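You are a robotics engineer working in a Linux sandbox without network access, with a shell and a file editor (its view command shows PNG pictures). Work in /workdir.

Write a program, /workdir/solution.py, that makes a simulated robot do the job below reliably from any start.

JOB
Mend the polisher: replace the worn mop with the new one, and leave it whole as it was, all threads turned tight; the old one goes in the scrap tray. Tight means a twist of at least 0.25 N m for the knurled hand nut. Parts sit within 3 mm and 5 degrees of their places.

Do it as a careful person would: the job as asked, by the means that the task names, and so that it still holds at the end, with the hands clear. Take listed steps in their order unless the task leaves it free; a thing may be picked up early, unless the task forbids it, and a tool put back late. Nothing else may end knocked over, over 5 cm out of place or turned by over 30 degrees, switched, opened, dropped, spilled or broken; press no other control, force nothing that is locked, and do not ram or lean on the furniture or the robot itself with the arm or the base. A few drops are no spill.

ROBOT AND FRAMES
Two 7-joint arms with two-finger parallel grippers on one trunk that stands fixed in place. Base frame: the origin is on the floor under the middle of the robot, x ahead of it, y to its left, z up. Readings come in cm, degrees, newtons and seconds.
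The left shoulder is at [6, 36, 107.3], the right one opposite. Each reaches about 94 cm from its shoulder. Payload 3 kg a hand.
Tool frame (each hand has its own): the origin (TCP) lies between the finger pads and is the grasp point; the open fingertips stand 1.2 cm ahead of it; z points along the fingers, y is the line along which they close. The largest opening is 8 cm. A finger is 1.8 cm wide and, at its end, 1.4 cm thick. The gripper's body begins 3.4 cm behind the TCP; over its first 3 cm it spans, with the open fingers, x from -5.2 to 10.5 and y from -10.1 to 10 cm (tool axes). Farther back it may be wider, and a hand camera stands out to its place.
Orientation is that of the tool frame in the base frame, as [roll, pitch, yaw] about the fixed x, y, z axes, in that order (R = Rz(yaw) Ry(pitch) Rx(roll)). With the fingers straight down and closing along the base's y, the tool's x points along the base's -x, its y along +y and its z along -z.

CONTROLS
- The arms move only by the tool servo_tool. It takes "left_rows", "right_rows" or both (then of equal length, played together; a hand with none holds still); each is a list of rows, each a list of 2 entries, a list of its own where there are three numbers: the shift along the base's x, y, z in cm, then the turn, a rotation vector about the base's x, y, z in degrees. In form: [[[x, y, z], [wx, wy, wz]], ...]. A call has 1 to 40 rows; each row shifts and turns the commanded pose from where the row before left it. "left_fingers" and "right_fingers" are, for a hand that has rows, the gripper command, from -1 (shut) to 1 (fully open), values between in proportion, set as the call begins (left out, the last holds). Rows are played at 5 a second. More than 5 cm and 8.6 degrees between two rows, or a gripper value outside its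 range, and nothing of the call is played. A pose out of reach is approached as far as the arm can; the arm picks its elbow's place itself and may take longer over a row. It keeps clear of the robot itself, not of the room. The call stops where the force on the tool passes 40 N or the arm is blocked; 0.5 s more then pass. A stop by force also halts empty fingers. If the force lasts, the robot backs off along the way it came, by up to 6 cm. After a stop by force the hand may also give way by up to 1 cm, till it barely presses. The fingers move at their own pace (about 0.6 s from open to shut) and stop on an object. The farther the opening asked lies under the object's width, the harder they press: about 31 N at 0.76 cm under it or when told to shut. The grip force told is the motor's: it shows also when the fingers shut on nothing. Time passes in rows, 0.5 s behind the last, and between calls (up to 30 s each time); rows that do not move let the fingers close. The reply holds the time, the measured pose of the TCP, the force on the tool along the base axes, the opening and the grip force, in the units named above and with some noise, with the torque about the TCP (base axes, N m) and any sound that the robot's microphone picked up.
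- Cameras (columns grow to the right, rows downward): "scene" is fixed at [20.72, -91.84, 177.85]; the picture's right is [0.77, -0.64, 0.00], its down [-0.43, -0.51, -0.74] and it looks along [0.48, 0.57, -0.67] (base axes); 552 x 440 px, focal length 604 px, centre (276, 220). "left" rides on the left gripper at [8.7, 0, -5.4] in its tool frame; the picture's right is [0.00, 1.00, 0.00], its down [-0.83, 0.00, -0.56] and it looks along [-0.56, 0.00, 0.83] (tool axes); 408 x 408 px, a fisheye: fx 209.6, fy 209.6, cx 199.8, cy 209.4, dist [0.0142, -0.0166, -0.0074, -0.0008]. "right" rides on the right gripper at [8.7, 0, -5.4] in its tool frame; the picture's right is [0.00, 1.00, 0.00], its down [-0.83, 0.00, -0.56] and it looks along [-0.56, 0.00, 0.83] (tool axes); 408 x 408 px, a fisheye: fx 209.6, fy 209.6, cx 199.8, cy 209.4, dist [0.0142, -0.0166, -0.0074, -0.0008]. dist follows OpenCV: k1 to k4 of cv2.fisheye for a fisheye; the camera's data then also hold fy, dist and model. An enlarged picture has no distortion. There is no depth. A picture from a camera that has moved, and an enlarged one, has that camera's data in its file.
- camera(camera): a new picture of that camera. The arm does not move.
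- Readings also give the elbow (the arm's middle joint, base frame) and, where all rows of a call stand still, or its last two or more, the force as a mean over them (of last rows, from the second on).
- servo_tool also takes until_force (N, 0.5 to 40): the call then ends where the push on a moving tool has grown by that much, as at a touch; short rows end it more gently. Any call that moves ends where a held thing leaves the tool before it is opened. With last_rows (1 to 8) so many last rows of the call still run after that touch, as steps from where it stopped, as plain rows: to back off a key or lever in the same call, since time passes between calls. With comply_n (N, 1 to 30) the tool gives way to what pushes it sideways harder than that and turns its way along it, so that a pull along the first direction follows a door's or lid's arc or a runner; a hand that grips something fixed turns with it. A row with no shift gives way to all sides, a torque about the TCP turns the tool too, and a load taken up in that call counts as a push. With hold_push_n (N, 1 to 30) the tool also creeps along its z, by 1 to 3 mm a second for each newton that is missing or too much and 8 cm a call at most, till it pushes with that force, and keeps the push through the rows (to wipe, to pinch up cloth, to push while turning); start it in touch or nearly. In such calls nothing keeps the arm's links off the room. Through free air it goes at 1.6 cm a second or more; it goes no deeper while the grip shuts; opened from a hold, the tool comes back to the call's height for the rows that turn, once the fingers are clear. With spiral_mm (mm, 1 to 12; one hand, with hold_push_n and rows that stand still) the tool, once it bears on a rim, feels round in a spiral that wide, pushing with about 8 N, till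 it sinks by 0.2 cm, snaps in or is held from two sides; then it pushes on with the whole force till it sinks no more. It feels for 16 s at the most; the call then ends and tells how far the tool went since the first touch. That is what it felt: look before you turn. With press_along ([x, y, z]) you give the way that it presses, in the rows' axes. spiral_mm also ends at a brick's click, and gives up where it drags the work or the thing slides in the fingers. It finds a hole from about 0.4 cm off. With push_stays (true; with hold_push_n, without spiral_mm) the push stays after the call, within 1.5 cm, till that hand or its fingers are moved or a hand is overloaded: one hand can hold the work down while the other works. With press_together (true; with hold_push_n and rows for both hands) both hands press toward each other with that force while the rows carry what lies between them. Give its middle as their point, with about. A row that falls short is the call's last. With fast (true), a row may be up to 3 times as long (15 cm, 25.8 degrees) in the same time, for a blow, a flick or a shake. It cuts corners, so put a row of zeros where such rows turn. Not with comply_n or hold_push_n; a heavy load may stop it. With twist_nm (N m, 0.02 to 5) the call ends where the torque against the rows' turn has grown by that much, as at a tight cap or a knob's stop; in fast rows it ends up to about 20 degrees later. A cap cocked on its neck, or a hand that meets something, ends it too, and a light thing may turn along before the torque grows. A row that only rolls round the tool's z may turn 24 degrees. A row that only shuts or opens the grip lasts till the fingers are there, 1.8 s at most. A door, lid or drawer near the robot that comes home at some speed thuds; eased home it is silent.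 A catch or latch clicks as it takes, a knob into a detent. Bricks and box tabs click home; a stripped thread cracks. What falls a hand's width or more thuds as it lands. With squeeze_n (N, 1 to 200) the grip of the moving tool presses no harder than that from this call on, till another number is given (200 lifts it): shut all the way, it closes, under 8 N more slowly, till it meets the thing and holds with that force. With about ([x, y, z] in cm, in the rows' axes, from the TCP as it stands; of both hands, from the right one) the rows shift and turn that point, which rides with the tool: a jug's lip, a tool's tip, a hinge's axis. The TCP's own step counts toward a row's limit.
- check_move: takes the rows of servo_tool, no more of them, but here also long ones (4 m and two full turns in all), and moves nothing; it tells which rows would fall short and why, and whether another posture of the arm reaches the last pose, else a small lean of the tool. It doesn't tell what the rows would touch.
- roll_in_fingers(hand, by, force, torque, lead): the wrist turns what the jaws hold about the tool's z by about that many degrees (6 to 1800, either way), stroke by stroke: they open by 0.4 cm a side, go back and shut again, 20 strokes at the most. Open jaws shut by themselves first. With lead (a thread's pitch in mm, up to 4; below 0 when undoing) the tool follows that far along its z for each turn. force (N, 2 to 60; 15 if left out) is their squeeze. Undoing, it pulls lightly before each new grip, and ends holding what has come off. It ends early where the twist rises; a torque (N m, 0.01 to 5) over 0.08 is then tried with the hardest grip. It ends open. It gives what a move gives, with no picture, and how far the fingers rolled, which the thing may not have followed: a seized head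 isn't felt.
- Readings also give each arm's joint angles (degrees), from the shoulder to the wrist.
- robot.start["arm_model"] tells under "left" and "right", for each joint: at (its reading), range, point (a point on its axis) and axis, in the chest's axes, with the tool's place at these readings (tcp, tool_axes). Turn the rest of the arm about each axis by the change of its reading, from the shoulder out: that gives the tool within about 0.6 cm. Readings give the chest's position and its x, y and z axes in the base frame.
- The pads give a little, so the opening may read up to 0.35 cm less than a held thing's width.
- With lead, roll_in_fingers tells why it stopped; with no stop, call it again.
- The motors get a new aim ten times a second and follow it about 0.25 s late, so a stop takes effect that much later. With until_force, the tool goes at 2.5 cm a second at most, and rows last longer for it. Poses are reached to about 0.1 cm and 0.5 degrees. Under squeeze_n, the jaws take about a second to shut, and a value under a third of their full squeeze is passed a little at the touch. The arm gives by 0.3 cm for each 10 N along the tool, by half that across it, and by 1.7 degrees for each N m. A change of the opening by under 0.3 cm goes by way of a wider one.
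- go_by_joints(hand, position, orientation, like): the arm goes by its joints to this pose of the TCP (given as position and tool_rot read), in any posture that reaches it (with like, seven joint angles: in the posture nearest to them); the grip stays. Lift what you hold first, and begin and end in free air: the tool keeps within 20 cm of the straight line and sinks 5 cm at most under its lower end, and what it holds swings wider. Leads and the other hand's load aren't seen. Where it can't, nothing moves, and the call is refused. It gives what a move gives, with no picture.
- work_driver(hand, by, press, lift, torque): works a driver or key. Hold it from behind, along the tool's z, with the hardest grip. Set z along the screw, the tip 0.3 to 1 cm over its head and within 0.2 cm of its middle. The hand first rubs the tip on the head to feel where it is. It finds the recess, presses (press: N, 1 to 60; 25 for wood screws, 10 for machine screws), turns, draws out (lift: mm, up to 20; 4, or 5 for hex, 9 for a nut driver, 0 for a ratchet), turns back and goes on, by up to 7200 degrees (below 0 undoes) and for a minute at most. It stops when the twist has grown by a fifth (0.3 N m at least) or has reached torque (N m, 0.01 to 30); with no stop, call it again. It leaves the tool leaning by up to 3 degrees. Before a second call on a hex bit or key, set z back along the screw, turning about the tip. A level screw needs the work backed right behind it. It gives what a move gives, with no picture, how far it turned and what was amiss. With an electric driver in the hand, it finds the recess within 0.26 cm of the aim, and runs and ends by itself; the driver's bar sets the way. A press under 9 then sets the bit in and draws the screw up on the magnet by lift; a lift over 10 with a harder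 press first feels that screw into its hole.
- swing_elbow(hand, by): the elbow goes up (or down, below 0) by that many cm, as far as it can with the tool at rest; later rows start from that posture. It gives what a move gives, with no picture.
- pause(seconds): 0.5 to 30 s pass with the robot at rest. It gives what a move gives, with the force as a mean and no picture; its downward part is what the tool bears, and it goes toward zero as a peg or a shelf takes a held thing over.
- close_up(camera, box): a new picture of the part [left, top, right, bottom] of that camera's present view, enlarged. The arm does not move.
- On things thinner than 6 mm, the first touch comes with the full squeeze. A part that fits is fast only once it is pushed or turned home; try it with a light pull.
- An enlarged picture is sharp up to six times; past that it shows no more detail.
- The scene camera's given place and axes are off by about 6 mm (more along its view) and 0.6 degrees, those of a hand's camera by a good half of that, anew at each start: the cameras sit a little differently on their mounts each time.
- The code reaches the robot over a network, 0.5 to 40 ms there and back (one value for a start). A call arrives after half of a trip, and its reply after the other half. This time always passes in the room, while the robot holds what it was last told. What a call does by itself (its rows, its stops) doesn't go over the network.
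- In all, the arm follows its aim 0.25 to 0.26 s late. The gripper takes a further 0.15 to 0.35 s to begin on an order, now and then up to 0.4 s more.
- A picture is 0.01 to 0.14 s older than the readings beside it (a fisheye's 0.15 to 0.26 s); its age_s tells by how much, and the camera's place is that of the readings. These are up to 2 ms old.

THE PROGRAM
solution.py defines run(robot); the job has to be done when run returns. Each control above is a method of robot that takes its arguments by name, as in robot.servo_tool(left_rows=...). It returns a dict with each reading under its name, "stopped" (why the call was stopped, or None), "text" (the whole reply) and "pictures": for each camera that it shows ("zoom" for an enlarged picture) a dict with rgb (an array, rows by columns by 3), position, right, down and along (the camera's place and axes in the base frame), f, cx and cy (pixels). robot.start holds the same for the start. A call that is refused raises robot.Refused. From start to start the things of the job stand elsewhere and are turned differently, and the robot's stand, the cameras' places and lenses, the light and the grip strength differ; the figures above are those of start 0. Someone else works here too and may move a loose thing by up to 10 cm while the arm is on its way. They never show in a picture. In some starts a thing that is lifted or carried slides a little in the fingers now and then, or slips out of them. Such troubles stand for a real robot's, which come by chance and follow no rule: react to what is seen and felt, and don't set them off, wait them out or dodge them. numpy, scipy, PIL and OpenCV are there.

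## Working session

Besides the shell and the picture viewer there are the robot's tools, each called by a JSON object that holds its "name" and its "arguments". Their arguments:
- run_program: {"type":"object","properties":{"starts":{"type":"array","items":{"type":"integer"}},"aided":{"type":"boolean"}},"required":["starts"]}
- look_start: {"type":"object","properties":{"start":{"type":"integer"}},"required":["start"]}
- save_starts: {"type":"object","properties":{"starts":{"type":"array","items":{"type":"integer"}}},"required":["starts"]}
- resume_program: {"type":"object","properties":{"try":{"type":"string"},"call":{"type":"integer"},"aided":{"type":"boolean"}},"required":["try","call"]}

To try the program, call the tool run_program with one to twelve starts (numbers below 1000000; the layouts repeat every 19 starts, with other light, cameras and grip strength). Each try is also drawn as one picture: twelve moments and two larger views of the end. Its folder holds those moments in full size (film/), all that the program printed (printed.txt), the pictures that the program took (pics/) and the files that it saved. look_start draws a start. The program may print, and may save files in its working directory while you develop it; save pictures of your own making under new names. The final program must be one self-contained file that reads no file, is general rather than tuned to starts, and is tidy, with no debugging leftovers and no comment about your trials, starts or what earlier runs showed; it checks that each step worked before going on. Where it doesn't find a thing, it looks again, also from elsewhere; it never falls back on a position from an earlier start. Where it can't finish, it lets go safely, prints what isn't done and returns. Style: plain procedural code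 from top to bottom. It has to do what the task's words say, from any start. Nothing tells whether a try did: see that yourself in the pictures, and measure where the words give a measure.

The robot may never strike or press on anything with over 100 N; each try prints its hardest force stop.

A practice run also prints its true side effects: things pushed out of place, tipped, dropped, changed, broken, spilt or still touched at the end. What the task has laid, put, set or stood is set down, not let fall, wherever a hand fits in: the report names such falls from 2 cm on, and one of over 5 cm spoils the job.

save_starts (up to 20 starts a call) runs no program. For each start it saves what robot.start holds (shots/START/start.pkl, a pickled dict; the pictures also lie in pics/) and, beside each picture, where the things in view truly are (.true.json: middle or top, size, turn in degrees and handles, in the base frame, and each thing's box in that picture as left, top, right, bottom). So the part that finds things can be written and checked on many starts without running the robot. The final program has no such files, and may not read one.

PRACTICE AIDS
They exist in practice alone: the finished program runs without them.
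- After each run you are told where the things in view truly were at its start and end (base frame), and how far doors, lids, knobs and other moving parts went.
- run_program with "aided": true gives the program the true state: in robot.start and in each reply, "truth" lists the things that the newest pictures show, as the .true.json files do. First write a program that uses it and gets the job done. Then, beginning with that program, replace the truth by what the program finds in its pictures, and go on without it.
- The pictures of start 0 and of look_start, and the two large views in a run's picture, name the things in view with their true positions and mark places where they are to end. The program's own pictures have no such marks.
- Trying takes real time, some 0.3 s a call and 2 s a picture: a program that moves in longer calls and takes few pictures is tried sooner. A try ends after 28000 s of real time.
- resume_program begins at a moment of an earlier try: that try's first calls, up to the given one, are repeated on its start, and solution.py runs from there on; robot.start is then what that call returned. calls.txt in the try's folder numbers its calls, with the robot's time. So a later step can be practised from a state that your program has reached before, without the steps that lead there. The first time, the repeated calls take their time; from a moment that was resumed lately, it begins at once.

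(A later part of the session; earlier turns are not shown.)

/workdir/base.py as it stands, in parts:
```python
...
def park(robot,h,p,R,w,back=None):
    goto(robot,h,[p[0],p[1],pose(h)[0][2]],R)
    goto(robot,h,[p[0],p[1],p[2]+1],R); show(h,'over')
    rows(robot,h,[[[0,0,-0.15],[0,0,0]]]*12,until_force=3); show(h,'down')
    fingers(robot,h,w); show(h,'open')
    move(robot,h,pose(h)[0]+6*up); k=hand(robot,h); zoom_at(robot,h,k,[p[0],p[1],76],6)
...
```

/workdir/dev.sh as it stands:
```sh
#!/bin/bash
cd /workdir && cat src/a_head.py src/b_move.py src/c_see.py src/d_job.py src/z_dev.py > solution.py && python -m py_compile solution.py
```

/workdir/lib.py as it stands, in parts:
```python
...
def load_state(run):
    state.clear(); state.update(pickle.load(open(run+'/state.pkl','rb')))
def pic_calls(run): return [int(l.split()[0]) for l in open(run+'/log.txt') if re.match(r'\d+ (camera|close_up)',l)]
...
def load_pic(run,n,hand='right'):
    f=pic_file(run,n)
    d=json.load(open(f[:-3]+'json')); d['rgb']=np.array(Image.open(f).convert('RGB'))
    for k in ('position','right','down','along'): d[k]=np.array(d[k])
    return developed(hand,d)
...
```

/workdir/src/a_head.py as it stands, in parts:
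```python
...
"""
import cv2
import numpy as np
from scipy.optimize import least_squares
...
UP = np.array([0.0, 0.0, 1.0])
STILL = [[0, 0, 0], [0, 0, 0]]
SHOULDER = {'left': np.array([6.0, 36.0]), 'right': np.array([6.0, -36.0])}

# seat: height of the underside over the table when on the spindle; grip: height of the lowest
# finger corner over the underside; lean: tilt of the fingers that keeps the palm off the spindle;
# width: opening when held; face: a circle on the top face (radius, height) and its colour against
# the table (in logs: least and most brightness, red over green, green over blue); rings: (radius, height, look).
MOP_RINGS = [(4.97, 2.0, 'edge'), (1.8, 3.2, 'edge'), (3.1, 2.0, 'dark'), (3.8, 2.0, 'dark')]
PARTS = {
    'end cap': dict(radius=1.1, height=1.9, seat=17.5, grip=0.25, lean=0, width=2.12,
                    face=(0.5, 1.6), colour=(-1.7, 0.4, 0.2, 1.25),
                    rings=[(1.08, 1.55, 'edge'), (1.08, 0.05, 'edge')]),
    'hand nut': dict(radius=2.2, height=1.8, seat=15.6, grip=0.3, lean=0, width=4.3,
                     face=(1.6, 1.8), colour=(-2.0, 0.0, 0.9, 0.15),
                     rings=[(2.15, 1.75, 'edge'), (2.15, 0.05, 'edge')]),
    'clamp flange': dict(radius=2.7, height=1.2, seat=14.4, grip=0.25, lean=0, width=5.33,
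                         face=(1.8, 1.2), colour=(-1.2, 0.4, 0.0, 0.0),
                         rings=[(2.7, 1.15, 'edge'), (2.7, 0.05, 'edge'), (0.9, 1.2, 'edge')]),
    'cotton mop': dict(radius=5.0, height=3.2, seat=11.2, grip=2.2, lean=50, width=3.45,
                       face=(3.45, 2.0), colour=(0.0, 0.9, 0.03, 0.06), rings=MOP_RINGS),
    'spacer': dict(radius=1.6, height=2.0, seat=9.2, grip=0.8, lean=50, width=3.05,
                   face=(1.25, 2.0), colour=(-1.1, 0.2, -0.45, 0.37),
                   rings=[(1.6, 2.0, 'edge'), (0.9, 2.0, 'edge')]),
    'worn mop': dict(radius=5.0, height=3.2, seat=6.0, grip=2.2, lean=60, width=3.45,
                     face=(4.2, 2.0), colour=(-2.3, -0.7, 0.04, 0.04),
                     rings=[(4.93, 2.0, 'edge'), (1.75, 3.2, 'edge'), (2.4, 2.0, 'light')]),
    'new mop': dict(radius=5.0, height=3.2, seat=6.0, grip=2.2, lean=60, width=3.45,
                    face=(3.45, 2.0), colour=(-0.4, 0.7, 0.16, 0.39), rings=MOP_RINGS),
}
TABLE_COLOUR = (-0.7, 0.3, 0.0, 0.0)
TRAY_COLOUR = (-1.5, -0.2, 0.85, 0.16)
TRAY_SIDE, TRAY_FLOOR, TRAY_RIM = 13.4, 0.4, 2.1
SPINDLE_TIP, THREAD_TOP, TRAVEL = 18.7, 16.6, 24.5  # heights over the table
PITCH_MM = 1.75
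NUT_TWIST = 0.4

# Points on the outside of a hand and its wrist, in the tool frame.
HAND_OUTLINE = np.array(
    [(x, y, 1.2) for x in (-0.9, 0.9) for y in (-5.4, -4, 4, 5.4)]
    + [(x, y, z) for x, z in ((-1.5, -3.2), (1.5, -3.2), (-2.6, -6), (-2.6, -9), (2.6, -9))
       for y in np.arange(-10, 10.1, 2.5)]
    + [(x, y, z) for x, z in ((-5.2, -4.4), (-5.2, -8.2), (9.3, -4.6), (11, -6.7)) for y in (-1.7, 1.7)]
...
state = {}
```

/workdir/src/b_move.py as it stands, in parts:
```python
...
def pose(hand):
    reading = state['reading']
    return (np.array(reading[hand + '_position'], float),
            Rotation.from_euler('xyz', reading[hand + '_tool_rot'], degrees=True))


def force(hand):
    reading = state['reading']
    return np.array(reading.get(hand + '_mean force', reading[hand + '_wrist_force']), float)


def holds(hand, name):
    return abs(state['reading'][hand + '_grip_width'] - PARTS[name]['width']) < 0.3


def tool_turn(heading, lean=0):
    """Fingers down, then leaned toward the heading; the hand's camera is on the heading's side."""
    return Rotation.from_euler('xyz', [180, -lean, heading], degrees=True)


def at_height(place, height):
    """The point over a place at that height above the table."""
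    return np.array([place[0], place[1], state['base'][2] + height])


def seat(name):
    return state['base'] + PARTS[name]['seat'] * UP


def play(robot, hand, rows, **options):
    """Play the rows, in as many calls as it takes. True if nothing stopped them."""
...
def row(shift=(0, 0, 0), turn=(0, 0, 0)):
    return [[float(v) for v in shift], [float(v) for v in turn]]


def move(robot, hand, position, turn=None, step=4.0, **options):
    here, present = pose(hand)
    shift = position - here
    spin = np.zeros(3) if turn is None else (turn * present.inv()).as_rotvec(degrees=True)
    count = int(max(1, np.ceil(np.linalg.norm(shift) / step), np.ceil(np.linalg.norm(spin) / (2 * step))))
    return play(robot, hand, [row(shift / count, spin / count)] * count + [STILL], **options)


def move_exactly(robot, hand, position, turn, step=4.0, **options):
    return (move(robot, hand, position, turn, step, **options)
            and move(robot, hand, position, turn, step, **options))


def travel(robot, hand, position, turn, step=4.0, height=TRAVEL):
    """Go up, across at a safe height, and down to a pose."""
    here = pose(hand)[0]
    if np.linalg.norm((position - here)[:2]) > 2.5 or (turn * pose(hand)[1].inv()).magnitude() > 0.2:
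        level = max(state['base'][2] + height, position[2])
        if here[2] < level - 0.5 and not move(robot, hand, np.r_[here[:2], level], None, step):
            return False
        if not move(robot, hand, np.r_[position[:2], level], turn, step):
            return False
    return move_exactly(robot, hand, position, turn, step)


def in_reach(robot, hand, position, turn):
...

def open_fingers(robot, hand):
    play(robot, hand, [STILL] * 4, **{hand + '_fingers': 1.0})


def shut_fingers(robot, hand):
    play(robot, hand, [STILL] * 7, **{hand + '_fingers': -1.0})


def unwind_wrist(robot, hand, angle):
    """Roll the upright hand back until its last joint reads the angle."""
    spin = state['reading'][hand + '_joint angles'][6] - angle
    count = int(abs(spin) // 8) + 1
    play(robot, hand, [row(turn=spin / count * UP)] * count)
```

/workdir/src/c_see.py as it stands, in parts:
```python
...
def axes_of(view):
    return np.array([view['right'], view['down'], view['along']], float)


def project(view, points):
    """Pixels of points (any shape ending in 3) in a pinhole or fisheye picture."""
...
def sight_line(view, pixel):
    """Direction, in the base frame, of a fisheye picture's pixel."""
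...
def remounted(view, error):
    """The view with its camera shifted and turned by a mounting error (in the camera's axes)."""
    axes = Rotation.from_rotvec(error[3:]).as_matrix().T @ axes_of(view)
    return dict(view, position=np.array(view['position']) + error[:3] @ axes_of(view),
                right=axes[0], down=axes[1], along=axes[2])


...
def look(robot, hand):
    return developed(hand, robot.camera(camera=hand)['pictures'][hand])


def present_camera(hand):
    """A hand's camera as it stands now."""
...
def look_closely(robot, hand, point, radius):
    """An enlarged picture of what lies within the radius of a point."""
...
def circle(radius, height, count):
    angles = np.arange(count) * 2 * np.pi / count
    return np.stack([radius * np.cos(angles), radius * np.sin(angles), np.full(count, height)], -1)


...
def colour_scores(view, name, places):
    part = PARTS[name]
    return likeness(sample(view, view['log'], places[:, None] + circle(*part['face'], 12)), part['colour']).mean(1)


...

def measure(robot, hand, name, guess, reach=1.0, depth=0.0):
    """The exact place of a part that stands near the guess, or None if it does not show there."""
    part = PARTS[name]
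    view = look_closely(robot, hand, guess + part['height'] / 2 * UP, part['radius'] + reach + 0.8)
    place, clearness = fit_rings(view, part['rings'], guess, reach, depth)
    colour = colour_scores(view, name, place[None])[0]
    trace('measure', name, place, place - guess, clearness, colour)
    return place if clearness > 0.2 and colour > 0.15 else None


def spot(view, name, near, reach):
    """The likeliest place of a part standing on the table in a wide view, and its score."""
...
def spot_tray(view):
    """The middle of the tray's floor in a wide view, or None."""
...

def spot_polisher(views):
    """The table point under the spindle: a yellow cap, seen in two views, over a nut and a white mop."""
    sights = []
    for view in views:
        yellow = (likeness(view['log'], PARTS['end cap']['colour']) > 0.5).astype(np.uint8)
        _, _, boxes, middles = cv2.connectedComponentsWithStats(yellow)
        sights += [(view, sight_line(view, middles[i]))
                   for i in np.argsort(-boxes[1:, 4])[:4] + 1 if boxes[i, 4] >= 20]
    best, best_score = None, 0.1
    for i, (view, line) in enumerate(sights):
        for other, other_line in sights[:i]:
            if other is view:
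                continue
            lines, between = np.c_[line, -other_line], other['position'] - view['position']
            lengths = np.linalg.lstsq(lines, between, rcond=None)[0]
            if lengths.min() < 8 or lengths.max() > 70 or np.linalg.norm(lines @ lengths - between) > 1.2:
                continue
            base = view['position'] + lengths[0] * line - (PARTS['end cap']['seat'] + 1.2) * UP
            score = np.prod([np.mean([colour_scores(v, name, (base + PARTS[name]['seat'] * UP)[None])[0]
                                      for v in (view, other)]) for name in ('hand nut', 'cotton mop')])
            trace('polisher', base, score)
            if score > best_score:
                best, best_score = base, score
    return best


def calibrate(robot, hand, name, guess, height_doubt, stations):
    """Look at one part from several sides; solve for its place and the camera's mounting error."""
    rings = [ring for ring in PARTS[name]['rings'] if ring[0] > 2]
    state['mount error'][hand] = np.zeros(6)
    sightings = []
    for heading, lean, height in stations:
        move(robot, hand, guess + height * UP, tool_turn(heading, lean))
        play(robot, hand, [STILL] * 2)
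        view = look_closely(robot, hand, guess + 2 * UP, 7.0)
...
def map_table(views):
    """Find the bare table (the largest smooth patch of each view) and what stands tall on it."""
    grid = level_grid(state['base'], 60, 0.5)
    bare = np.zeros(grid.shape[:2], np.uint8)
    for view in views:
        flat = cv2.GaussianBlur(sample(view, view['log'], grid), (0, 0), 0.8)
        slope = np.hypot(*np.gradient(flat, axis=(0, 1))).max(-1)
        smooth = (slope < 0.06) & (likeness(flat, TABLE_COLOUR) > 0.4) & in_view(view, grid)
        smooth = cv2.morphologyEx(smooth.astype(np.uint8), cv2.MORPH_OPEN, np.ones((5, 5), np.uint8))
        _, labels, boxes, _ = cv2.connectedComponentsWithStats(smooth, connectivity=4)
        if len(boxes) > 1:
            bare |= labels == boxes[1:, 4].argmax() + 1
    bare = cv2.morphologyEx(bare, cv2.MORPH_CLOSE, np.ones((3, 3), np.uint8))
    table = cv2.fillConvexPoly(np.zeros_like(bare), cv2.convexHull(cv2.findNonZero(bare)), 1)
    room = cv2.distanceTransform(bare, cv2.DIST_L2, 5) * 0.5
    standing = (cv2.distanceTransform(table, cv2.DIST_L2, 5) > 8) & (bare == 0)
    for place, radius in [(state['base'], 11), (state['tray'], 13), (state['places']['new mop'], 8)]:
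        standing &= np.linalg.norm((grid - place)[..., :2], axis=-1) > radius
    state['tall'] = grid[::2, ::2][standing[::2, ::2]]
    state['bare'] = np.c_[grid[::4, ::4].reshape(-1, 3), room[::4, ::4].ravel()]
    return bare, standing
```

```bash
cd /workdir && cp -r src src_v1 && python - <<'EOF'
import re
# ---------- head
s=open('src/a_head.py').read()
s=s.replace('import cv2\n','from itertools import combinations\n\nimport cv2\n')
s=s.replace("""'right': np.array([6.0, -36.0])}
""","""'right': np.array([6.0, -36.0])}
PARKED = {'left': np.array([45.0, 36.0, 110.0]), 'right': np.array([45.0, -36.0, 110.0])}
""")
a=s.index('# seat: height'); b=s.index('TABLE_COLOUR')
s=s[:a]+'''# seat:   height of the underside over the table when on the spindle
# aside:  where, from the spindle, the part is best laid down
# grip:   height of the lowest finger corner over the underside
# lean:   tilt of the fingers that keeps the palm off the spindle
# width:  the fingers' opening when they hold it
# face:   a circle on its top (radius, height)
# colour: of that circle against the table, in logs (least and most brightness, red over green, green over blue)
# rings:  circles that show on it (radius, height, look)
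# hull:   circles that span it (radius, height), for the bright small parts, which may fall on their side
MOP = dict(radius=5.0, height=3.2, grip=2.2, width=3.45, face=(3.45, 2.0),
           rings=[(4.97, 2.0, 'edge'), (1.8, 3.2, 'edge'), (3.1, 2.0, 'dark'), (3.8, 2.0, 'dark')])
PARTS = {
    'end cap': dict(radius=1.1, height=1.9, seat=17.5, aside=(-14, -8), grip=0.25, lean=0, width=2.12,
                    face=(0.5, 1.6), colour=(-1.7, 0.4, 0.2, 1.25),
                    rings=[(1.08, 1.55, 'edge'), (1.08, 0.05, 'edge')], hull=[(1.1, 0), (1.1, 1.55), (0.8, 1.9)]),
    'hand nut': dict(radius=2.2, height=1.8, seat=15.6, aside=(-14, 2), grip=0.3, lean=0, width=4.3,
                     face=(1.6, 1.8), colour=(-2.0, 0.0, 0.9, 0.15),
                     rings=[(2.15, 1.75, 'edge'), (2.15, 0.05, 'edge')], hull=[(2.17, 0), (2.17, 1.8)]),
    'clamp flange': dict(radius=2.7, height=1.2, seat=14.4, aside=(-14, -18), grip=0.25, lean=0, width=5.33,
                         face=(1.8, 1.2), colour=(-1.2, 0.4, 0.0, 0.0),
                         rings=[(2.7, 1.15, 'edge'), (2.7, 0.05, 'edge'), (0.9, 1.2, 'edge')]),
    'cotton mop': dict(MOP, seat=11.2, aside=(-11, -32), lean=50, colour=(0.0, 0.9, 0.03, 0.06)),
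    'spacer': dict(radius=1.6, height=2.0, seat=9.2, aside=(-2, -30), grip=0.8, lean=50, width=3.05,
                   face=(1.25, 2.0), colour=(-1.1, 0.2, -0.45, 0.37),
                   rings=[(1.6, 2.0, 'edge'), (0.9, 2.0, 'edge')], hull=[(1.6, 0), (1.6, 2.0)]),
    'worn mop': dict(MOP, seat=6.0, aside=(-6, 22), lean=60, face=(4.2, 2.0), colour=(-2.3, -0.7, 0.04, 0.04),
                     rings=[(4.93, 2.0, 'edge'), (1.75, 3.2, 'edge'), (2.4, 2.0, 'light')]),
    'new mop': dict(MOP, seat=6.0, aside=(-2, -18), lean=60, colour=(-0.4, 0.7, 0.16, 0.39)),
}
OLD_STACK = ('end cap', 'hand nut', 'clamp flange', 'cotton mop', 'spacer', 'worn mop')
NEW_STACK = ('new mop', 'spacer', 'cotton mop', 'clamp flange', 'hand nut', 'end cap')
'''+s[b:]
s=s.replace("NUT_TWIST = 0.4\n","NUT_TWIST = 0.33  # N m, a third more than counts as tight\nFINGER_ROOM = 1.2  # on each side of a part, before the fingers shut\n")
s=s.replace("""# Points on the outside of a hand and its wrist, in the tool frame.
HAND_OUTLINE = np.array(
    [(x, y, 1.2) for x in (-0.9, 0.9) for y in (-5.4, -4, 4, 5.4)]
    + [(x, y, z) for x, z in ((-1.5, -3.2), (1.5, -3.2), (-2.6, -6), (-2.6, -9), (2.6, -9))
       for y in np.arange(-10, 10.1, 2.5)]""","""# Points on the outside of a hand's body and wrist, in the tool frame.
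HAND_OUTLINE = np.array(
    [(x, y, z) for x, z in ((-1.5, -3.2), (1.5, -3.2), (-2.6, -6), (-2.6, -9), (2.6, -9))
     for y in np.arange(-10, 10.1, 2.5)]""")
open('src/a_head.py','w').write(s)

# ---------- move
s=open('src/b_move.py').read()
s=s.replace('''def holds(hand, name):
    return abs(state['reading'][hand + '_grip_width'] - PARTS[name]['width']) < 0.3


''','')
s=s.replace('''def open_fingers(robot, hand):
    play(robot, hand, [STILL] * 4, **{hand + '_fingers': 1.0})
''','''def park(robot, hand):
    if np.linalg.norm(pose(hand)[0] - PARKED[hand]) > 2:
        travel(robot, hand, PARKED[hand], tool_turn(180))


def make_way(robot, hand):
    """Get the other hand out of this one's way."""
    park(robot, 'left' if hand == 'right' else 'right')


def hover(robot, hand, xy):
    """Bring an upright hand over a point, or as near to it as the arm reaches."""
    make_way(robot, hand)
    out = np.array(xy[:2]) - SHOULDER[hand]
    travel(robot, hand, at_height(SHOULDER[hand] + out * min(1, 75 / np.linalg.norm(out)), TRAVEL + 2),
           tool_turn(180))


def open_fingers(robot, hand, opening=8.0):
    play(robot, hand, [STILL] * 4, **{hand + '_fingers': min(opening / 4 - 1, 1.0)})
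''')
s=s.replace('''def seat(name):
    return state['base'] + PARTS[name]['seat'] * UP
''','''def height_of(point):
    return point[2] - state['base'][2]


def seat(name):
    return at_height(state['base'], PARTS[name]['seat'])


def apart(point, other):
    """The level distance between points."""
    return np.linalg.norm(point[..., :2] - other[..., :2], axis=-1)


def on_spindle(name):
    return apart(state['places'][name], state['base']) < 1.0


def direction(vector):
    return np.degrees(np.arctan2(vector[1], vector[0]))
''')
s=s.replace("if np.linalg.norm((position - here)[:2]) > 2.5 or","if apart(position, here) > 2.5 or")
open('src/b_move.py','w').write(s)

# ---------- see
s=open('src/c_see.py').read()
s=s.replace("return place if clearness > 0.2 and colour > 0.15 else None","return place if min(clearness, colour) > least else None")
s=s.replace("def measure(robot, hand, name, guess, reach=1.0, depth=0.0):","def measure(robot, hand, name, guess, reach, depth=0.0, least=0.3):")
a=s.index('def spot_polisher'); b=s.index('def calibrate')
s=s[:a]+'''def tinted(view, name):
    """The pixels that have a bright part's hue, lit or shaded."""
    hue, wanted = -np.diff(cv2.blur(view['log'], (3, 3)), axis=-1), np.array(PARTS[name]['colour'][2:])
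    strength = hue @ wanted / (wanted @ wanted)
    off = np.linalg.norm(hue - strength[..., None] * wanted, axis=-1) / np.linalg.norm(wanted)
    return ((strength > 0.55) & (off < 0.35 * strength)).astype(np.uint8)


def triangulate(views, name):
    """The points where patches of a bright part's hue and size, seen in two wide views, meet."""
    sights, points = [], []
    for view in views:
        _, _, boxes, middles = cv2.connectedComponentsWithStats(tinted(view, name))
        sights += [(view['position'], sight_line(view, middles[i]), np.sqrt(boxes[i, 4] / np.pi) / view['f'])
                   for i in np.argsort(-boxes[1:, 4])[:8] + 1 if boxes[i, 4] >= 20]
    for (start, line, size), (other_start, other_line, other_size) in combinations(sights, 2):
        lines = np.c_[line, -other_line]
        lengths = np.linalg.lstsq(lines, other_start - start, rcond=None)[0]
        miss = np.linalg.norm(start + lines @ lengths - other_start)
        sizes = lengths * [size, other_size] / PARTS[name]['radius']
        if miss < 1.2 and line @ other_line < 0.98 and 0.55 < sizes.min() and sizes.max() < 1.6:
            points.append((miss, start + lengths[0] * line))
    return [point for _, point in sorted(points, key=lambda found: found[0])]


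def spot_polisher(views):
    """The table point under the spindle, known by a yellow cap over a red nut and a white mop; or None."""
    best, best_score = None, 0.1
    for point in triangulate(views, 'end cap'):
        base = point - (PARTS['end cap']['seat'] + 1.2) * UP
        score = np.prod([np.sort([colour_scores(view, name, (base + PARTS[name]['seat'] * UP)[None])[0]
                                  for view in views])[-2:].mean() for name in ('hand nut', 'cotton mop')])
        trace('polisher', base, score)
        if score > best_score:
            best, best_score = base, score
    return best


def fit_hull(views, name, guess):
    """The middle and the axis of a bright part, upright or on its side, from its outline in several
    enlarged pictures; None if the outlines are not that part's."""
    part, around = PARTS[name], circle(1, 0, 24)[:, :2].T
    hull = np.concatenate([circle(radius, height - part['height'] / 2, 24) for radius, height in part['hull']])
    outlines = []
    for view in views:
        patches = cv2.findContours(tinted(view, name), cv2.RETR_EXTERNAL, cv2.CHAIN_APPROX_SIMPLE)[0]
        scale = view['f'] / np.linalg.norm(guess - view['position'])
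        patches = [patch[:, 0] for patch in patches if cv2.contourArea(patch) > 0.2 * (scale * part['radius']) ** 2]
        if patches:
            outlines.append((view, (np.concatenate(patches) @ around).max(0), scale))
    if len(outlines) < 3:
        return None

    def turned(tilt, heading):
        return Rotation.from_euler('yz', [tilt, heading])

    def misfits(unknowns, tilt):
        points = unknowns[:3] + turned(tilt, unknowns[3]).apply(hull)
        return np.concatenate([((project(view, points) @ around).max(0) - reach) / scale
                               for view, reach, scale in outlines])

    starts = [(0, 0), (np.pi, 0)] + [(np.pi / 2, heading) for heading in np.arange(8) * np.pi / 4]
    fits = [(least_squares(misfits, np.r_[guess, heading], loss='cauchy', f_scale=0.08, args=(tilt,)), tilt)
            for tilt, heading in starts]
    fit, tilt = min(fits, key=lambda found: found[0].cost)
    trace('hull', name, fit.x, tilt, np.median(np.abs(fit.fun)), np.array([f.cost for f, _ in fits]))
    if np.median(np.abs(fit.fun)) > 0.12:
        return None
    return fit.x[:3], turned(tilt, fit.x[3]).apply(UP)


'''+s[b:]
s=s.replace("standing &= np.linalg.norm((grid - place)[..., :2], axis=-1) > radius","standing &= apart(grid, place) > radius")
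s=s.replace("    return bare, standing\n","")
open('src/c_see.py','w').write(s)
EOF
cat > src/d_job.py <<'EOF'
# ---------------------------------------------------------------- choosing grips and places

def obstacles():
    """Upright cylinders (x, y, radius, top, grace) around all that is known to stand on the table.
    Grace lets the fingers feel their way among low things whose shape is only roughly known."""
    base, table = state['base'], state['base'][2]
    return np.array([(*point[:2], 0.3, table + 30, 0) for point in state['tall']]
                    + [(*base[:2], 9, table + 4, 0.4), (*state['tray'][:2], 10, table + TRAY_RIM, 0.4),
                       (*base[:2], 3.5, table + 6, 0), (*base[:2], 2, table + SPINDLE_TIP, 0)]
                    + [(*place[:2], PARTS[name]['radius'], place[2] + PARTS[name]['height'], 0)
                       for name, place in state['places'].items()])


def grip_point(name, place, turn):
    """Where the TCP is when the hand, so turned, holds a part that stands at the place."""
    fingers = turn.apply(UP)
    lowest_corner = 1.2 * abs(fingers[2]) + 0.9 * np.linalg.norm(fingers[:2])
    return place + (PARTS[name]['grip'] + lowest_corner) * UP - 0.55 * fingers * [1, 1, 0]


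def clearance(name, place, turn):
    """The gap, up to 2 cm, between the hand at a part and the things that stand elsewhere."""
    things = obstacles()
    things = things[apart(things, place) > 1.5]
    inside = PARTS[name]['width'] / 2 + FINGER_ROOM
    fingertips = [(x, side * y, 1.2) for x in (-0.9, 0.9) for y in (inside, inside + 1.4) for side in (-1, 1)]
    points = (grip_point(name, place, turn) + turn.apply(np.r_[HAND_OUTLINE, fingertips]))[:, None]
    gaps = np.hypot((apart(points, things) - things[:, 2]).clip(0), (points[..., 2] - things[:, 3]).clip(0))
    return min((gaps + things[:, 4]).min(), 2.0)


def can_reach(robot, hand, name, place, turn):
    """Whether the hand, so turned, reaches a part at the place with a centimetre to spare."""
    out = np.r_[place[:2] - SHOULDER[hand], 0]
    return in_reach(robot, hand, grip_point(name, place, turn) + out / np.linalg.norm(out), turn)


def choose_turn(robot, hand, name, place, turns=None, least_gap=0.3):
    """The clearest of the turns (or of the usual ones for the part) that is in reach, or None."""
    bearing = direction(place[:2] - SHOULDER[hand])
    if turns is None and hand == 'left':
        turns = [tool_turn(180 + bearing + side, -20) for side in (0, 20, -20, 40)]
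    elif turns is None and PARTS[name]['lean']:
        turns = [tool_turn(bearing + side, PARTS[name]['lean']) for side in (60, 50, 70, 40, 80, 30, 20)]
    elif turns is None:
        turns = [tool_turn(heading) for heading in (180, 210, 150, 240, 120, 270)]
    gaps = [clearance(name, place, turn) for turn in turns]
    for index in np.argsort(np.negative(gaps), kind='stable'):
        if gaps[index] >= least_gap and can_reach(robot, hand, name, place, turns[index]):
            trace('turn', name, place, turns[index].as_euler('xyz', degrees=True), gaps[index])
            return turns[index]
    return None


def free_place(robot, name, aside):
    """The bare spot nearest to a wished one that leaves the right hand room for every part; and its turn."""
    radius = PARTS[name]['radius']
    spots = state['bare'][state['bare'][:, 3] > max(radius + 2.5, 6.5), :3]
    for other, place in state['places'].items():
        if other != name:
            spots = spots[apart(spots, place) > radius + PARTS[other]['radius'] + 6]
    for place in spots[np.argsort(apart(spots, state['base'][:2] + aside))][:80]:
        turn = choose_turn(robot, 'right', name, place, least_gap=1.5)
        if turn is not None:
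            return place, turn
    raise RuntimeError(f'there is no room for the {name}')


# ---------------------------------------------------------------- finding things

def look_from(robot, hand, xy, height):
    move(robot, hand, np.array([*xy, height]), tool_turn(180))
    play(robot, hand, [STILL])
    return look(robot, hand)


def survey(robot):
    """Find the polisher, the tray, the new mop and the bare table; calibrate the right camera."""
    views, left_views = [], []
    stations = [(50, 50, 16), (80, 55, 21), (110, 0, 15), (180, 0, 20), (270, 0, 14), (355, 0, 17), (265, 0, 19)]
    for ahead, height in ((66, 108), (74, 112), (58, 114)):
        left_views.append(look_from(robot, 'left', (ahead - 4, 34), height + 2))
        views += [look_from(robot, 'right', (ahead, side), height) for side in (-50, -28, -4)]
        base = spot_polisher(views)
        if base is not None:
            cotton = calibrate(robot, 'right', 'cotton mop', base + PARTS['cotton mop']['seat'] * UP, 2.0, stations)
            if cotton is not None:
                break
    else:
        raise RuntimeError('the polisher was not found')
    state['base'] = cotton - PARTS['cotton mop']['seat'] * UP
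    state['places'] = {name: seat(name) for name in OLD_STACK}
    views = [remounted(view, state['mount error']['right']) for view in views]
    state['tray'] = spot_tray(left_views[-1])
    if state['tray'] is None:
        find_tray(robot)
    park(robot, 'left')
    place, score = max((spot(view, 'new mop', state['base'], 45) for view in views), key=lambda found: found[1])
    state['places']['new mop'] = place
    if score < 0.3:
        search(robot, 'new mop')
    map_table(views + left_views)


def find_tray(robot):
    for xy in ((70, 28), (62, 36), (72, 16), (76, 40)):
        hover(robot, 'left', xy)
        tray = spot_tray(look_from(robot, 'left', xy, state['base'][2] + 30))
        trace('tray', tray)
        if tray is not None:
            state['tray'] = tray
            return
    raise RuntimeError('the scrap tray was not found')


def nearer_hand(point):
    return 'left' if point[1] > 8 else 'right'


def examine(robot, name, guess):
    """The middle and the axis of a part whose middle is near the guess, or None if it is not there."""
    part, hand = PARTS[name], nearer_hand(guess)
    if 'hull' not in part:
        hover(robot, hand, guess[:2] + (2, 0))
        place = measure(robot, hand, name, guess - part['height'] / 2 * UP, 1.5, 1.5 * (part['radius'] > 3), 0.22)
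        return None if place is None else (place + part['height'] / 2 * UP, UP)
    views = []
    for aside in ((-10, 0), (-2, -13), (12, -9), (12, 9), (-2, 13)):
        hover(robot, hand, guess[:2] + aside)
        views.append(look_closely(robot, hand, guess, part['radius'] + 2.5))
    return fit_hull(views, name, guess)


def search(robot, name):
    """Look for a part that is not where it was thought to be: close by first, then all over the table.
    Notes its place, and gives its middle and its axis."""
    part, near = PARTS[name], state['places'][name][:2]
    stations = [near + (-4, 7), near + (-4, -7), state['base'][:2] + (-12, 0), (76, -10), (76, -35), (74, -60),
                (58, -62), (58, -35), (58, -10), (62, 14), (74, 20), (72, 36)]
    for _ in range(2):
        views, examined = [], []
        for xy in stations:
            hover(robot, nearer_hand(xy), xy)
            views.append(look(robot, nearer_hand(xy)))
            if 'hull' in part:
                guesses = [point for point in triangulate(views, name) if -1 < height_of(point) < SPINDLE_TIP + 2]
            else:
                place, score = spot(views[-1], name, at_height(xy, 0), 30)
                guesses = [place + part['height'] / 2 * UP for place in [place] * int(score > 0.2) + [seat(name)]]
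            for guess in guesses:
                if any(np.linalg.norm(guess - other) < 2.5 for other in examined):
                    continue
                examined.append(guess)
                found = examine(robot, name, guess)
                if found is not None:
                    place = found[0] - part['height'] / 2 * UP
                    state['places'][name] = at_height(place, 0) if height_of(place) < 0.4 else place
                    return found
    raise RuntimeError(f'the {name} was not found')


# ---------------------------------------------------------------- handling parts on the table

def note_held(hand, name, place, width):
    """Remember where a held part is in the tool frame; the fingers centre it along their line."""
    here, turn = pose(hand)
    state['held'][hand] = (name, turn.inv().apply(place - here) * [1, 0, 1], width)


def held_place(hand):
    here, turn = pose(hand)
    return here + turn.apply(state['held'][hand][1])


def holds(hand):
    return hand in state['held'] and abs(state['reading'][hand + '_grip_width'] - state['held'][hand][2]) < 0.3


def let_go(robot, hand):
    open_fingers(robot, hand)
    state['held'].pop(hand, None)


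def grip(robot, hand, name, place, turn, width):
    """Come down on a part with parted fingers and shut them. True if the part is held."""
    position = grip_point(name, place, turn)
    open_fingers(robot, hand, width + 2 * FINGER_ROOM)
    if not (move(robot, hand, position + 2.0 * UP, turn, 1.0, until_force=8)
            and move_exactly(robot, hand, position, turn, 0.4, until_force=6)):
        move(robot, hand, pose(hand)[0] + 0.2 * UP)
    if np.linalg.norm(pose(hand)[0] - position) < 1.3:
        shut_fingers(robot, hand)
        note_held(hand, name, place, width)
        if holds(hand):
            return True
    let_go(robot, hand)
    move(robot, hand, pose(hand)[0] + 6 * UP)
    return False


def touch_down(robot, hand, depth, limit=3.0):
    """Lower the hand slowly until what it holds touches. True if it does within the depth."""
    return not play(robot, hand, [row(-0.15 * UP)] * int(depth / 0.15) + [STILL], until_force=limit)


def set_down(robot, hand, place, turn, height=TRAVEL):
    """Carry the held part to a place and set it down. False if it got lost on the way."""
    name, offset, _ = state['held'][hand]
    position = place - turn.apply(offset)
    travel(robot, hand, position + 3 * UP, turn, 2.0, height)
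    if holds(hand) and move(robot, hand, position + 0.7 * UP, turn, 0.4, until_force=4):
        touch_down(robot, hand, 2.0)
    arrived = holds(hand)
    trace('set down', name, arrived, held_place(hand) - place)
    state['places'][name] = at_height(held_place(hand), height_of(place))
    let_go(robot, hand)
    move(robot, hand, pose(hand)[0] + 6 * UP)
    return arrived


def rescue_grips(name, axis):
    """Ways to take a part with that axis: heading and lean at the grip, lean when it is set down, width.
    Where the two leans differ, the part is tipped most of the way onto its next face and settles there."""
    part, top = PARTS[name], direction(axis)
    if abs(axis[2]) > 0.5:
        headings = top + np.arange(0, 360, 30)
        tipping = [(heading, -15, 50, part['width']) for heading in headings if axis[2] < 0]
        return tipping + [(heading, lean, lean, part['width']) for lean in (0, -20, 25, 45) for heading in headings]
    tops = [top] if name == 'end cap' else [top, top + 180]
    return ([(heading, -15, 50, part['width']) for heading in tops]
            + [(heading + 180, 45, -20, part['width']) for heading in tops]
            + [(top + side, lean, lean, part['height'] - 0.1 if side % 180 else part['width'])
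               for lean in (0, -20, 25, 45) for side in (0, 90, 180, 270)])


def rescue(robot, name, middle, axis, missed):
    """Carry a part that lies badly to a free place, tipping it toward upright if the hand can.
    Missed holds the headings at which a grip has failed."""
    part = PARTS[name]
    place = middle - (part['height'] / 2 if abs(axis[2]) > 0.5 else part['grip'] + 0.85) * UP
    ways = []
    for heading, lean, end_lean, width in rescue_grips(name, axis):
        gap = clearance(name, place, tool_turn(heading, lean))
        misses = sum(abs(np.sin(np.radians(heading - other))) < 0.4 for other in missed)
        if gap >= 0.3:
            ways.append((2 * misses - min(gap, 1) - (end_lean != lean), heading, lean, end_lean, width))
    for hand in ('right', 'left') if nearer_hand(middle) == 'right' else ('left', 'right'):
        park(robot, 'left')
        hover(robot, 'right', state['base'] + [-14, 0, 0])
        goal = free_place(robot, name, part['aside'] if hand == 'right' else (-10, 20))[0]
        hover(robot, hand, goal)
        for _, heading, lean, end_lean, width in sorted(ways, key=lambda way: way[0]):
            turn = tool_turn(heading, lean)
            if not can_reach(robot, hand, name, place, turn):
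                continue
            end_turns = [tool_turn(180 + heading - direction(axis) + side, end_lean)
                         for side in sorted(range(-150, 181, 30), key=abs)]
            end_turn = choose_turn(robot, hand, name, goal, end_turns)
            if end_turn is None:
                continue
            trace('rescue', name, hand, middle, axis, heading, lean, end_lean, width, goal)
            travel(robot, hand, grip_point(name, place, turn) + 7 * UP, turn)
            if not grip(robot, hand, name, place, turn, width):
                missed.append(heading)
                return
            note_held(hand, name, middle, width)
            travel(robot, hand, at_height(goal, TRAVEL), tool_turn(180), 2.0)
            set_down(robot, hand, goal + 1.6 * UP, end_turn)
            return
    raise RuntimeError(f'the {name} lies where no hand gets at it')


def recover(robot, name, hand='right'):
    """Find a lost part. See that it stands upright, on the spindle or where that hand can take it."""
    missed = []
    for _ in range(8):
        middle, axis = search(robot, name)
        place = state['places'][name]
        if axis[2] > 0.5 and on_spindle(name):
            place[:2] = state['base'][:2]
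            return
        if axis[2] > 0.5 and height_of(place) < 0.2:
            hover(robot, hand, place)
            if choose_turn(robot, hand, name, place) is not None:
                return
        rescue(robot, name, middle, axis, missed)
    raise RuntimeError(f'the {name} could not be stood up')


def pick_up(robot, hand, name):
    """Take a part from the table, wherever it is now."""
    for _ in range(6):
        if on_spindle(name):
            take_off(robot, name)
        make_way(robot, hand)
        place = state['places'][name]
        turn = choose_turn(robot, hand, name, place)
        if turn is not None and travel(robot, hand, grip_point(name, place, turn) + 7 * UP, turn):
            seen = measure(robot, hand, name, place, 1.5)
            if seen is not None:
                state['places'][name] = seen
                if grip(robot, hand, name, seen, turn, PARTS[name]['width']):
                    move(robot, hand, pose(hand)[0] + 1.5 * UP, None, 0.75)
                    if holds(hand):
                        return
                    let_go(robot, hand)
        recover(robot, name, hand)
    raise RuntimeError(f'the {name} could not be picked up')


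# ---------------------------------------------------------------- working at the spindle

def check_held(robot):
    """Look at the part in the right hand and allow for any slide. False if it is gone or askew."""
    if not holds('right'):
        return False
    name, _, width = state['held']['right']
    part, expected = PARTS[name], held_place('right')
    seen = measure(robot, 'right', name, expected, 0.7 if part['lean'] else 1.5, 1.0 * (part['radius'] > 3))
    if seen is None:
        return False
    if not part['lean']:
        # The camera sees this grip from the side: a part that has sunk seems to have come nearer.
        sight = seen + part['height'] / 2 * UP - present_camera('right')['position']
        sunk = (seen - expected)[:2] @ sight[:2] / (sight[:2] @ sight[:2]) * sight[2]
        seen = expected - sunk * UP * (abs(sunk) > 0.2)
    note_held('right', name, seen, width)
    trace('held', name, seen - expected)
    return True


def slide(robot, height, stride=1.5, limit=10):
    """Move the held part along the spindle's axis to a height over the table, giving way to side
    forces. False if it jams or leaves the fingers."""
    stops = 0
    for _ in range(25):
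        rest, push = height - height_of(held_place('right')), force('right')
        if abs(rest) < 0.15 or stops > 2 or -np.sign(rest) * push[2] > limit / 2 or not holds('right'):
            break
        if np.linalg.norm(push[:2]) > 2:
            aside = 0.02 * push * [1, 1, 0]
        else:
            aside = 0.4 * (state['base'] - held_place('right')) * [1, 1, 0]
        rest = np.clip(rest, -stride, stride)
        count = int(np.ceil(abs(rest) / 0.25))
        stops += not play(robot, 'right', [row(aside)] + [row(rest / count * UP)] * count + [STILL] * 2,
                          until_force=limit)
    return abs(height - height_of(held_place('right'))) < 0.15 and holds('right')


def centre_over_tip(robot):
    """Bring the held part just over the spindle's tip, on its axis."""
    for _ in range(6):
        error = at_height(state['base'], SPINDLE_TIP + 0.3) - held_place('right')
        if np.linalg.norm(error[:2]) < 0.08 and abs(error[2]) < 0.15:
            break
        play(robot, 'right', [row(error * [0.7, 0.7, 1] / 4)] * 4 + [STILL] * 2, until_force=5)


def thread_on(robot, height):
    """Lower the held part over the spindle to a height; feel for the bore if it catches."""
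    for attempt in range(4):
        if not check_held(robot):
            break
        centre_over_tip(robot)
        if slide(robot, SPINDLE_TIP - 0.5, 0.4, 6) and slide(robot, height):
            return True
        if holds('right') and attempt > 0:
            play(robot, 'right', [STILL] * 2, hold_push_n=8, spiral_mm=6, press_along=[0, 0, -1])
            trace('spiral', state['reading']['text'][-400:])
            if height_of(held_place('right')) < height + 0.15 and holds('right'):
                return True
        if not slide(robot, SPINDLE_TIP + 1.0, limit=20):
            break
    return False


def straighten_at_nut(robot, wrist, position):
    open_fingers(robot, 'right')
    unwind_wrist(robot, 'right', wrist)
    move_exactly(robot, 'right', position, tool_turn(180))


def roll_nut(robot, wrist, way, until, **options):
    """Roll the nut along its thread (way: 1 down, -1 up) until it is stopped for that reason."""
    lowest = grip_point('hand nut', seat('hand nut'), tool_turn(180))
    for _ in range(9):
        straighten_at_nut(robot, wrist, np.r_[lowest[:2], max(pose('right')[0][2], lowest[2])])
        state['reading'] = robot.roll_in_fingers(hand='right', by=way * 540, force=22, lead=way * PITCH_MM, **options)
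        if until in (state['reading']['stopped'] or ''):
            return True
    return False


def unscrew_nut(robot):
    """Unscrew the gripped nut and lift it clear of the spindle. True if it is held there."""
    wrist = state['reading']['right_joint angles'][6]
    if not roll_nut(robot, wrist, -1, 'come off'):
        raise RuntimeError('the hand nut does not come off')
    shut_fingers(robot, 'right')
    lifted = slide(robot, SPINDLE_TIP + 1.5, 3.0, 14)
    if not lifted:
        open_fingers(robot, 'right')
    unwind_wrist(robot, 'right', wrist)
    return lifted


def nut_is_tight(robot):
    """Turn the shut fingers on slowly; true once the nut holds against the twist. The knurls chatter,
    so each twist is a mean of many readings."""
    for _ in range(18):
        play(robot, 'right', [row(turn=-1.0 * UP)] * 2)
        twists = []
        while len(twists) < 4 or (len(twists) < 12 and np.mean(twists) > NUT_TWIST / 2):
            play(robot, 'right', [STILL])
            twists.append(state['reading']['right_ft_torque'][2])
        trace('twist', len(twists), np.mean(twists))
        if np.mean(twists) > NUT_TWIST and len(twists) == 12:
            return True
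    return False


def tighten_nut(robot):
    """Run the nut down from the top of the thread and turn it tight. True if it is, and on its seat."""
    wrist = state['reading']['right_joint angles'][6]
    seated = grip_point('hand nut', seat('hand nut'), tool_turn(180))
    let_go(robot, 'right')
    if not roll_nut(robot, wrist, 1, 'twist', torque=0.4) or pose('right')[0][2] > seated[2] + 0.6:
        straighten_at_nut(robot, wrist, np.r_[seated[:2], pose('right')[0][2]])
        return False
    trace('nut', pose('right')[0] - seated)
    for _ in range(3):
        # The pads creep over the knurls in a slow turn; a brisk one takes the nut along.
        for _ in range(2):
            straighten_at_nut(robot, wrist, seated)
            shut_fingers(robot, 'right')
            play(robot, 'right', [row(turn=-15 * UP)] * 4)
        straighten_at_nut(robot, wrist, seated)
        shut_fingers(robot, 'right')
        if nut_is_tight(robot):
            return True
    return False


def snap_cap(robot):
    """Press the held cap home. True if it then resists a light pull."""
    for push in (20, 26, 26):
        touch_down(robot, 'right', 2.0, push)
        home = pose('right')[0][2]
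        while holds('right') and pose('right')[0][2] < home + 0.5:
            if not play(robot, 'right', [row(0.1 * UP), STILL, STILL]) or force('right')[2] < -2.5:
                return holds('right') and height_of(held_place('right')) < PARTS['end cap']['seat'] + 0.7
    return False


def clear_spindle(robot):
    """Open the right hand where it is and lift it clear."""
    let_go(robot, 'right')
    move(robot, 'right', at_height(pose('right')[0], TRAVEL), None, 1.0, until_force=10)


def spindle_turn(robot, name):
    turn = choose_turn(robot, 'right', name, seat(name))
    if turn is None:
        raise RuntimeError(f'the hand cannot get at the seat of the {name}')
    return turn


# ---------------------------------------------------------------- the job

def take_off(robot, name):
    """Take the uppermost part off the spindle and stand it on the table."""
    for _ in range(4):
        make_way(robot, 'right')
        place, turn = state['places'][name], spindle_turn(robot, name)
        goal, goal_turn = free_place(robot, name, PARTS[name]['aside'])
        travel(robot, 'right', at_height(grip_point(name, place, turn), TRAVEL), turn)
        if not grip(robot, 'right', name, place, turn, PARTS[name]['width']):
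            lifted = False
        elif name == 'hand nut':
            lifted = unscrew_nut(robot)
        else:
            lifted = slide(robot, SPINDLE_TIP + 1.5, 3.0, 25 if name == 'end cap' else 14)
        if lifted:
            check_held(robot)
            if set_down(robot, 'right', goal, goal_turn):
                seen = measure(robot, 'right', name, state['places'][name], 1.0)
                if seen is not None:
                    state['places'][name] = seen
                    return
        else:
            if holds('right'):
                slide(robot, height_of(place) + 0.3)
            clear_spindle(robot)
        recover(robot, name)
        if not on_spindle(name):
            return
    raise RuntimeError(f'the {name} does not come off the spindle')


def scrap_worn_mop(robot):
    """The left hand, which reaches the tray, takes the worn mop from the table and lays it in."""
    name = 'worn mop'
    if apart(state['places'][name], state['base']) > 18:
        hover(robot, 'left', state['places'][name])
        stations = [(180, 0, 18), (110, 0, 12), (180, 0, 10), (260, 0, 17), (340, 0, 12), (255, 0, 10)]
        calibrate(robot, 'left', name, state['places'][name], 0.05, stations)
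    find_tray(robot)
    for _ in range(4):
        turn = choose_turn(robot, 'left', name, state['tray'])
        if turn is None:
            raise RuntimeError('the scrap tray is out of reach')
        pick_up(robot, 'left', name)
        set_down(robot, 'left', state['tray'], turn, 11)
        seen = measure(robot, 'left', name, state['tray'], 1.5, 1.5)
        find_tray(robot)
        trace('in tray', seen, state['tray'])
        if seen is not None and apart(seen, state['tray']) < 2 and seen[2] < state['tray'][2] + 0.6:
            return
        recover(robot, name, 'left')
    raise RuntimeError('the worn mop does not lie in the tray')


def put_on(robot, name):
    """Fetch a part from the table, put it on the spindle and make it fast there."""
    rest = THREAD_TOP if name == 'hand nut' else PARTS[name]['seat']
    for _ in range(5):
        make_way(robot, 'right')
        turn = spindle_turn(robot, name)
        pick_up(robot, 'right', name)
        above = at_height(state['base'], SPINDLE_TIP + 1.5) - turn.apply(state['held']['right'][1])
        travel(robot, 'right', above, turn, 2.0)
        seated = thread_on(robot, rest + (0.7 if name == 'end cap' else 0.35))
        if seated and name == 'end cap':
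            seated = snap_cap(robot)
        elif seated:
            seated = touch_down(robot, 'right', 1.5, 6) and holds('right')
            trace('seated', name, held_place('right') - at_height(state['base'], rest))
            seated = seated and (name != 'hand nut' or tighten_nut(robot))
        if not seated and holds('right') and slide(robot, SPINDLE_TIP + 1.5, 3.0, 20):
            set_down(robot, 'right', *free_place(robot, name, PARTS[name]['aside']))
        else:
            state['places'][name] = seat(name) if seated else at_height(pose('right')[0], 0)
            clear_spindle(robot)
        if not seated or measure(robot, 'right', name, seat(name), 0.5) is None:
            recover(robot, name)
        if seated and on_spindle(name):
            return
    raise RuntimeError(f'the {name} does not go on the spindle')


def clear_hands(robot):
    """Lower whatever a hand still holds until it rests on something, let go, and draw both hands back."""
    for hand in ('right', 'left'):
        if holds(hand):
            touch_down(robot, hand, height_of(held_place(hand)) + 1)
        let_go(robot, hand)
        if 'base' in state:
            park(robot, hand)


def run(robot):
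    state.clear()
    state.update({'reading': robot.start, 'camera': {}, 'table colour': {}, 'mount error': {}, 'held': {}})
    for hand in ('left', 'right'):
        here, turn = pose(hand)
        lens = robot.start['pictures'][hand]
        state['camera'][hand] = (lens, turn.inv().apply(lens['position'] - here), turn.inv().apply(axes_of(lens)))
        state['mount error'][hand] = np.zeros(6)
    undone = ([f'take off the {name}' for name in OLD_STACK] + ['lay the worn mop in the tray']
              + [f'put on the {name}' for name in NEW_STACK])
    try:
        survey(robot)
        for name in OLD_STACK:
            take_off(robot, name)
            undone.pop(0)
        scrap_worn_mop(robot)
        undone.pop(0)
        for name in NEW_STACK:
            put_on(robot, name)
            undone.pop(0)
        print('The polisher is mended.')
    except (RuntimeError, robot.Refused) as trouble:
        print(f'Stopped: {trouble}. Not done: {", ".join(undone)}.')
    clear_hands(robot)
EOF
./dev.sh && python - <<'EOF'
exec(open('/workdir/lib.py').read())
for run in sorted(glob.glob('runs/018_*'))+sorted(glob.glob('runs/016_*')):
    load_state(run); base=state['base']; state['mount error']={'left':np.zeros(6),'right':np.zeros(6)}
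    c=pic_calls(run)
    views=[load_pic(run,n) for n in c[1:4]]
    out=[]
    trace=lambda *a: out.append(round(a[2],2))
    b=spot_polisher(views)
    print(run[-11:], None if b is None else b-base, out, [len(triangulate(views,n)) for n in ('hand nut','spacer')])
EOF
```

```text
018_start10 [ 0.03 -0.64 -0.68] [np.float64(0.52), np.float64(0.52), np.float64(0.52)] [3, 0]
018_start12 [-0.27 -0.09 -0.53] [np.float64(0.48), np.float64(0.49), np.float64(0.5)] [3, 0]
018_start13 [-0.17 -0.35 -0.37] [np.float64(0.48), np.float64(0.47), np.float64(0.5)] [3, 0]
018_start14 [-0.01  0.01 -0.75] [np.float64(0.49), np.float64(0.5), np.float64(0.5)] [3, 0]
018_start15 [-0.33 -0.16 -0.76] [np.float64(0.51), np.float64(0.5), np.float64(0.51)] [3, 0]
018_start16 [-0.54 -0.21  0.34] [np.float64(0.5), np.float64(0.5), np.float64(0.52)] [3, 0]
018_start20 [ 0.55 -0.01 -0.62] [np.float64(0.49), np.float64(0.49), np.float64(0.49)] [3, 0]
018_start24 [-0.09 -0.32 -0.59] [np.float64(0.53), np.float64(0.53), np.float64(0.53)] [3, 0]
018_start30 [ 0.29  0.09 -0.58] [np.float64(0.52), np.float64(0.49), np.float64(0.51)] [3, 0]
018_start36 [-0.43 -0.18 -0.24] [np.float64(0.53), np.float64(0.52), np.float64(0.5)] [3, 2]
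018_start37 [-0.39  0.11 -0.48] [np.float64(0.0), np.float64(0.49), np.float64(0.49), np.float64(0.49)] [3, 1]
/018_start8 [ 0.05 -0.16 -1.11] [np.float64(0.48), np.float64(0.51), np.float64(0.0), np.float64(0.52)] [3, 0]
/016_start1 [ 0.06 -0.35 -0.8 ] [np.float64(0.47), np.float64(0.51), np.float64(0.48)] [3, 0]
016_start11 [-0.02  0.01 -0.15] [np.float64(0.51), np.float64(0.52), np.float64(0.53)] [3, 1]
016_start12 [-0.26 -0.1  -0.52] [np.float64(0.49), np.float64(0.49), np.float64(0.5)] [3, 0]
016_start17 [-0.38 -0.49 -0.38] [np.float64(0.51), np.float64(0.49), np.float64(0.51)] [3, 0]
016_start18 [ 0.14  0.19 -0.99] [np.float64(0.52), np.float64(0.52), np.float64(0.52)] [3, 0]
/016_start2 [ 0.09 -0.09  0.31] [np.float64(0.5), np.float64(0.5), np.float64(0.48)] [3, 1]
/016_start3 [-0.36  0.22 -0.17] [np.float64(0.5), np.float64(0.49), np.float64(0.51)] [3, 1]
/016_start4 [-0.24 -0.24  0.28] [np.float64(0.51), np.float64(0.52), np.float64(0.51)] [3, 3]
/016_start5 [-0.16  0.03 -1.04] [np.float64(0.48), np.float64(0.5), np.float64(0.52)] [3, 0]
/016_start6 [ 0.07 -0.18 -0.38] [np.float64(0.5), np.float64(0.5), np.float64(0.48)] [3, 0]
/016_start7 [-0.17 -0.38 -0.02] [np.float64(0.52), np.float64(0.51), np.float64(0.52)] [3, 3]
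/016_start9 [-0.52 -0.09 -0.27] [np.float64(0.52), np.float64(0.52), np.float64(0.52)] [3, 0]
```

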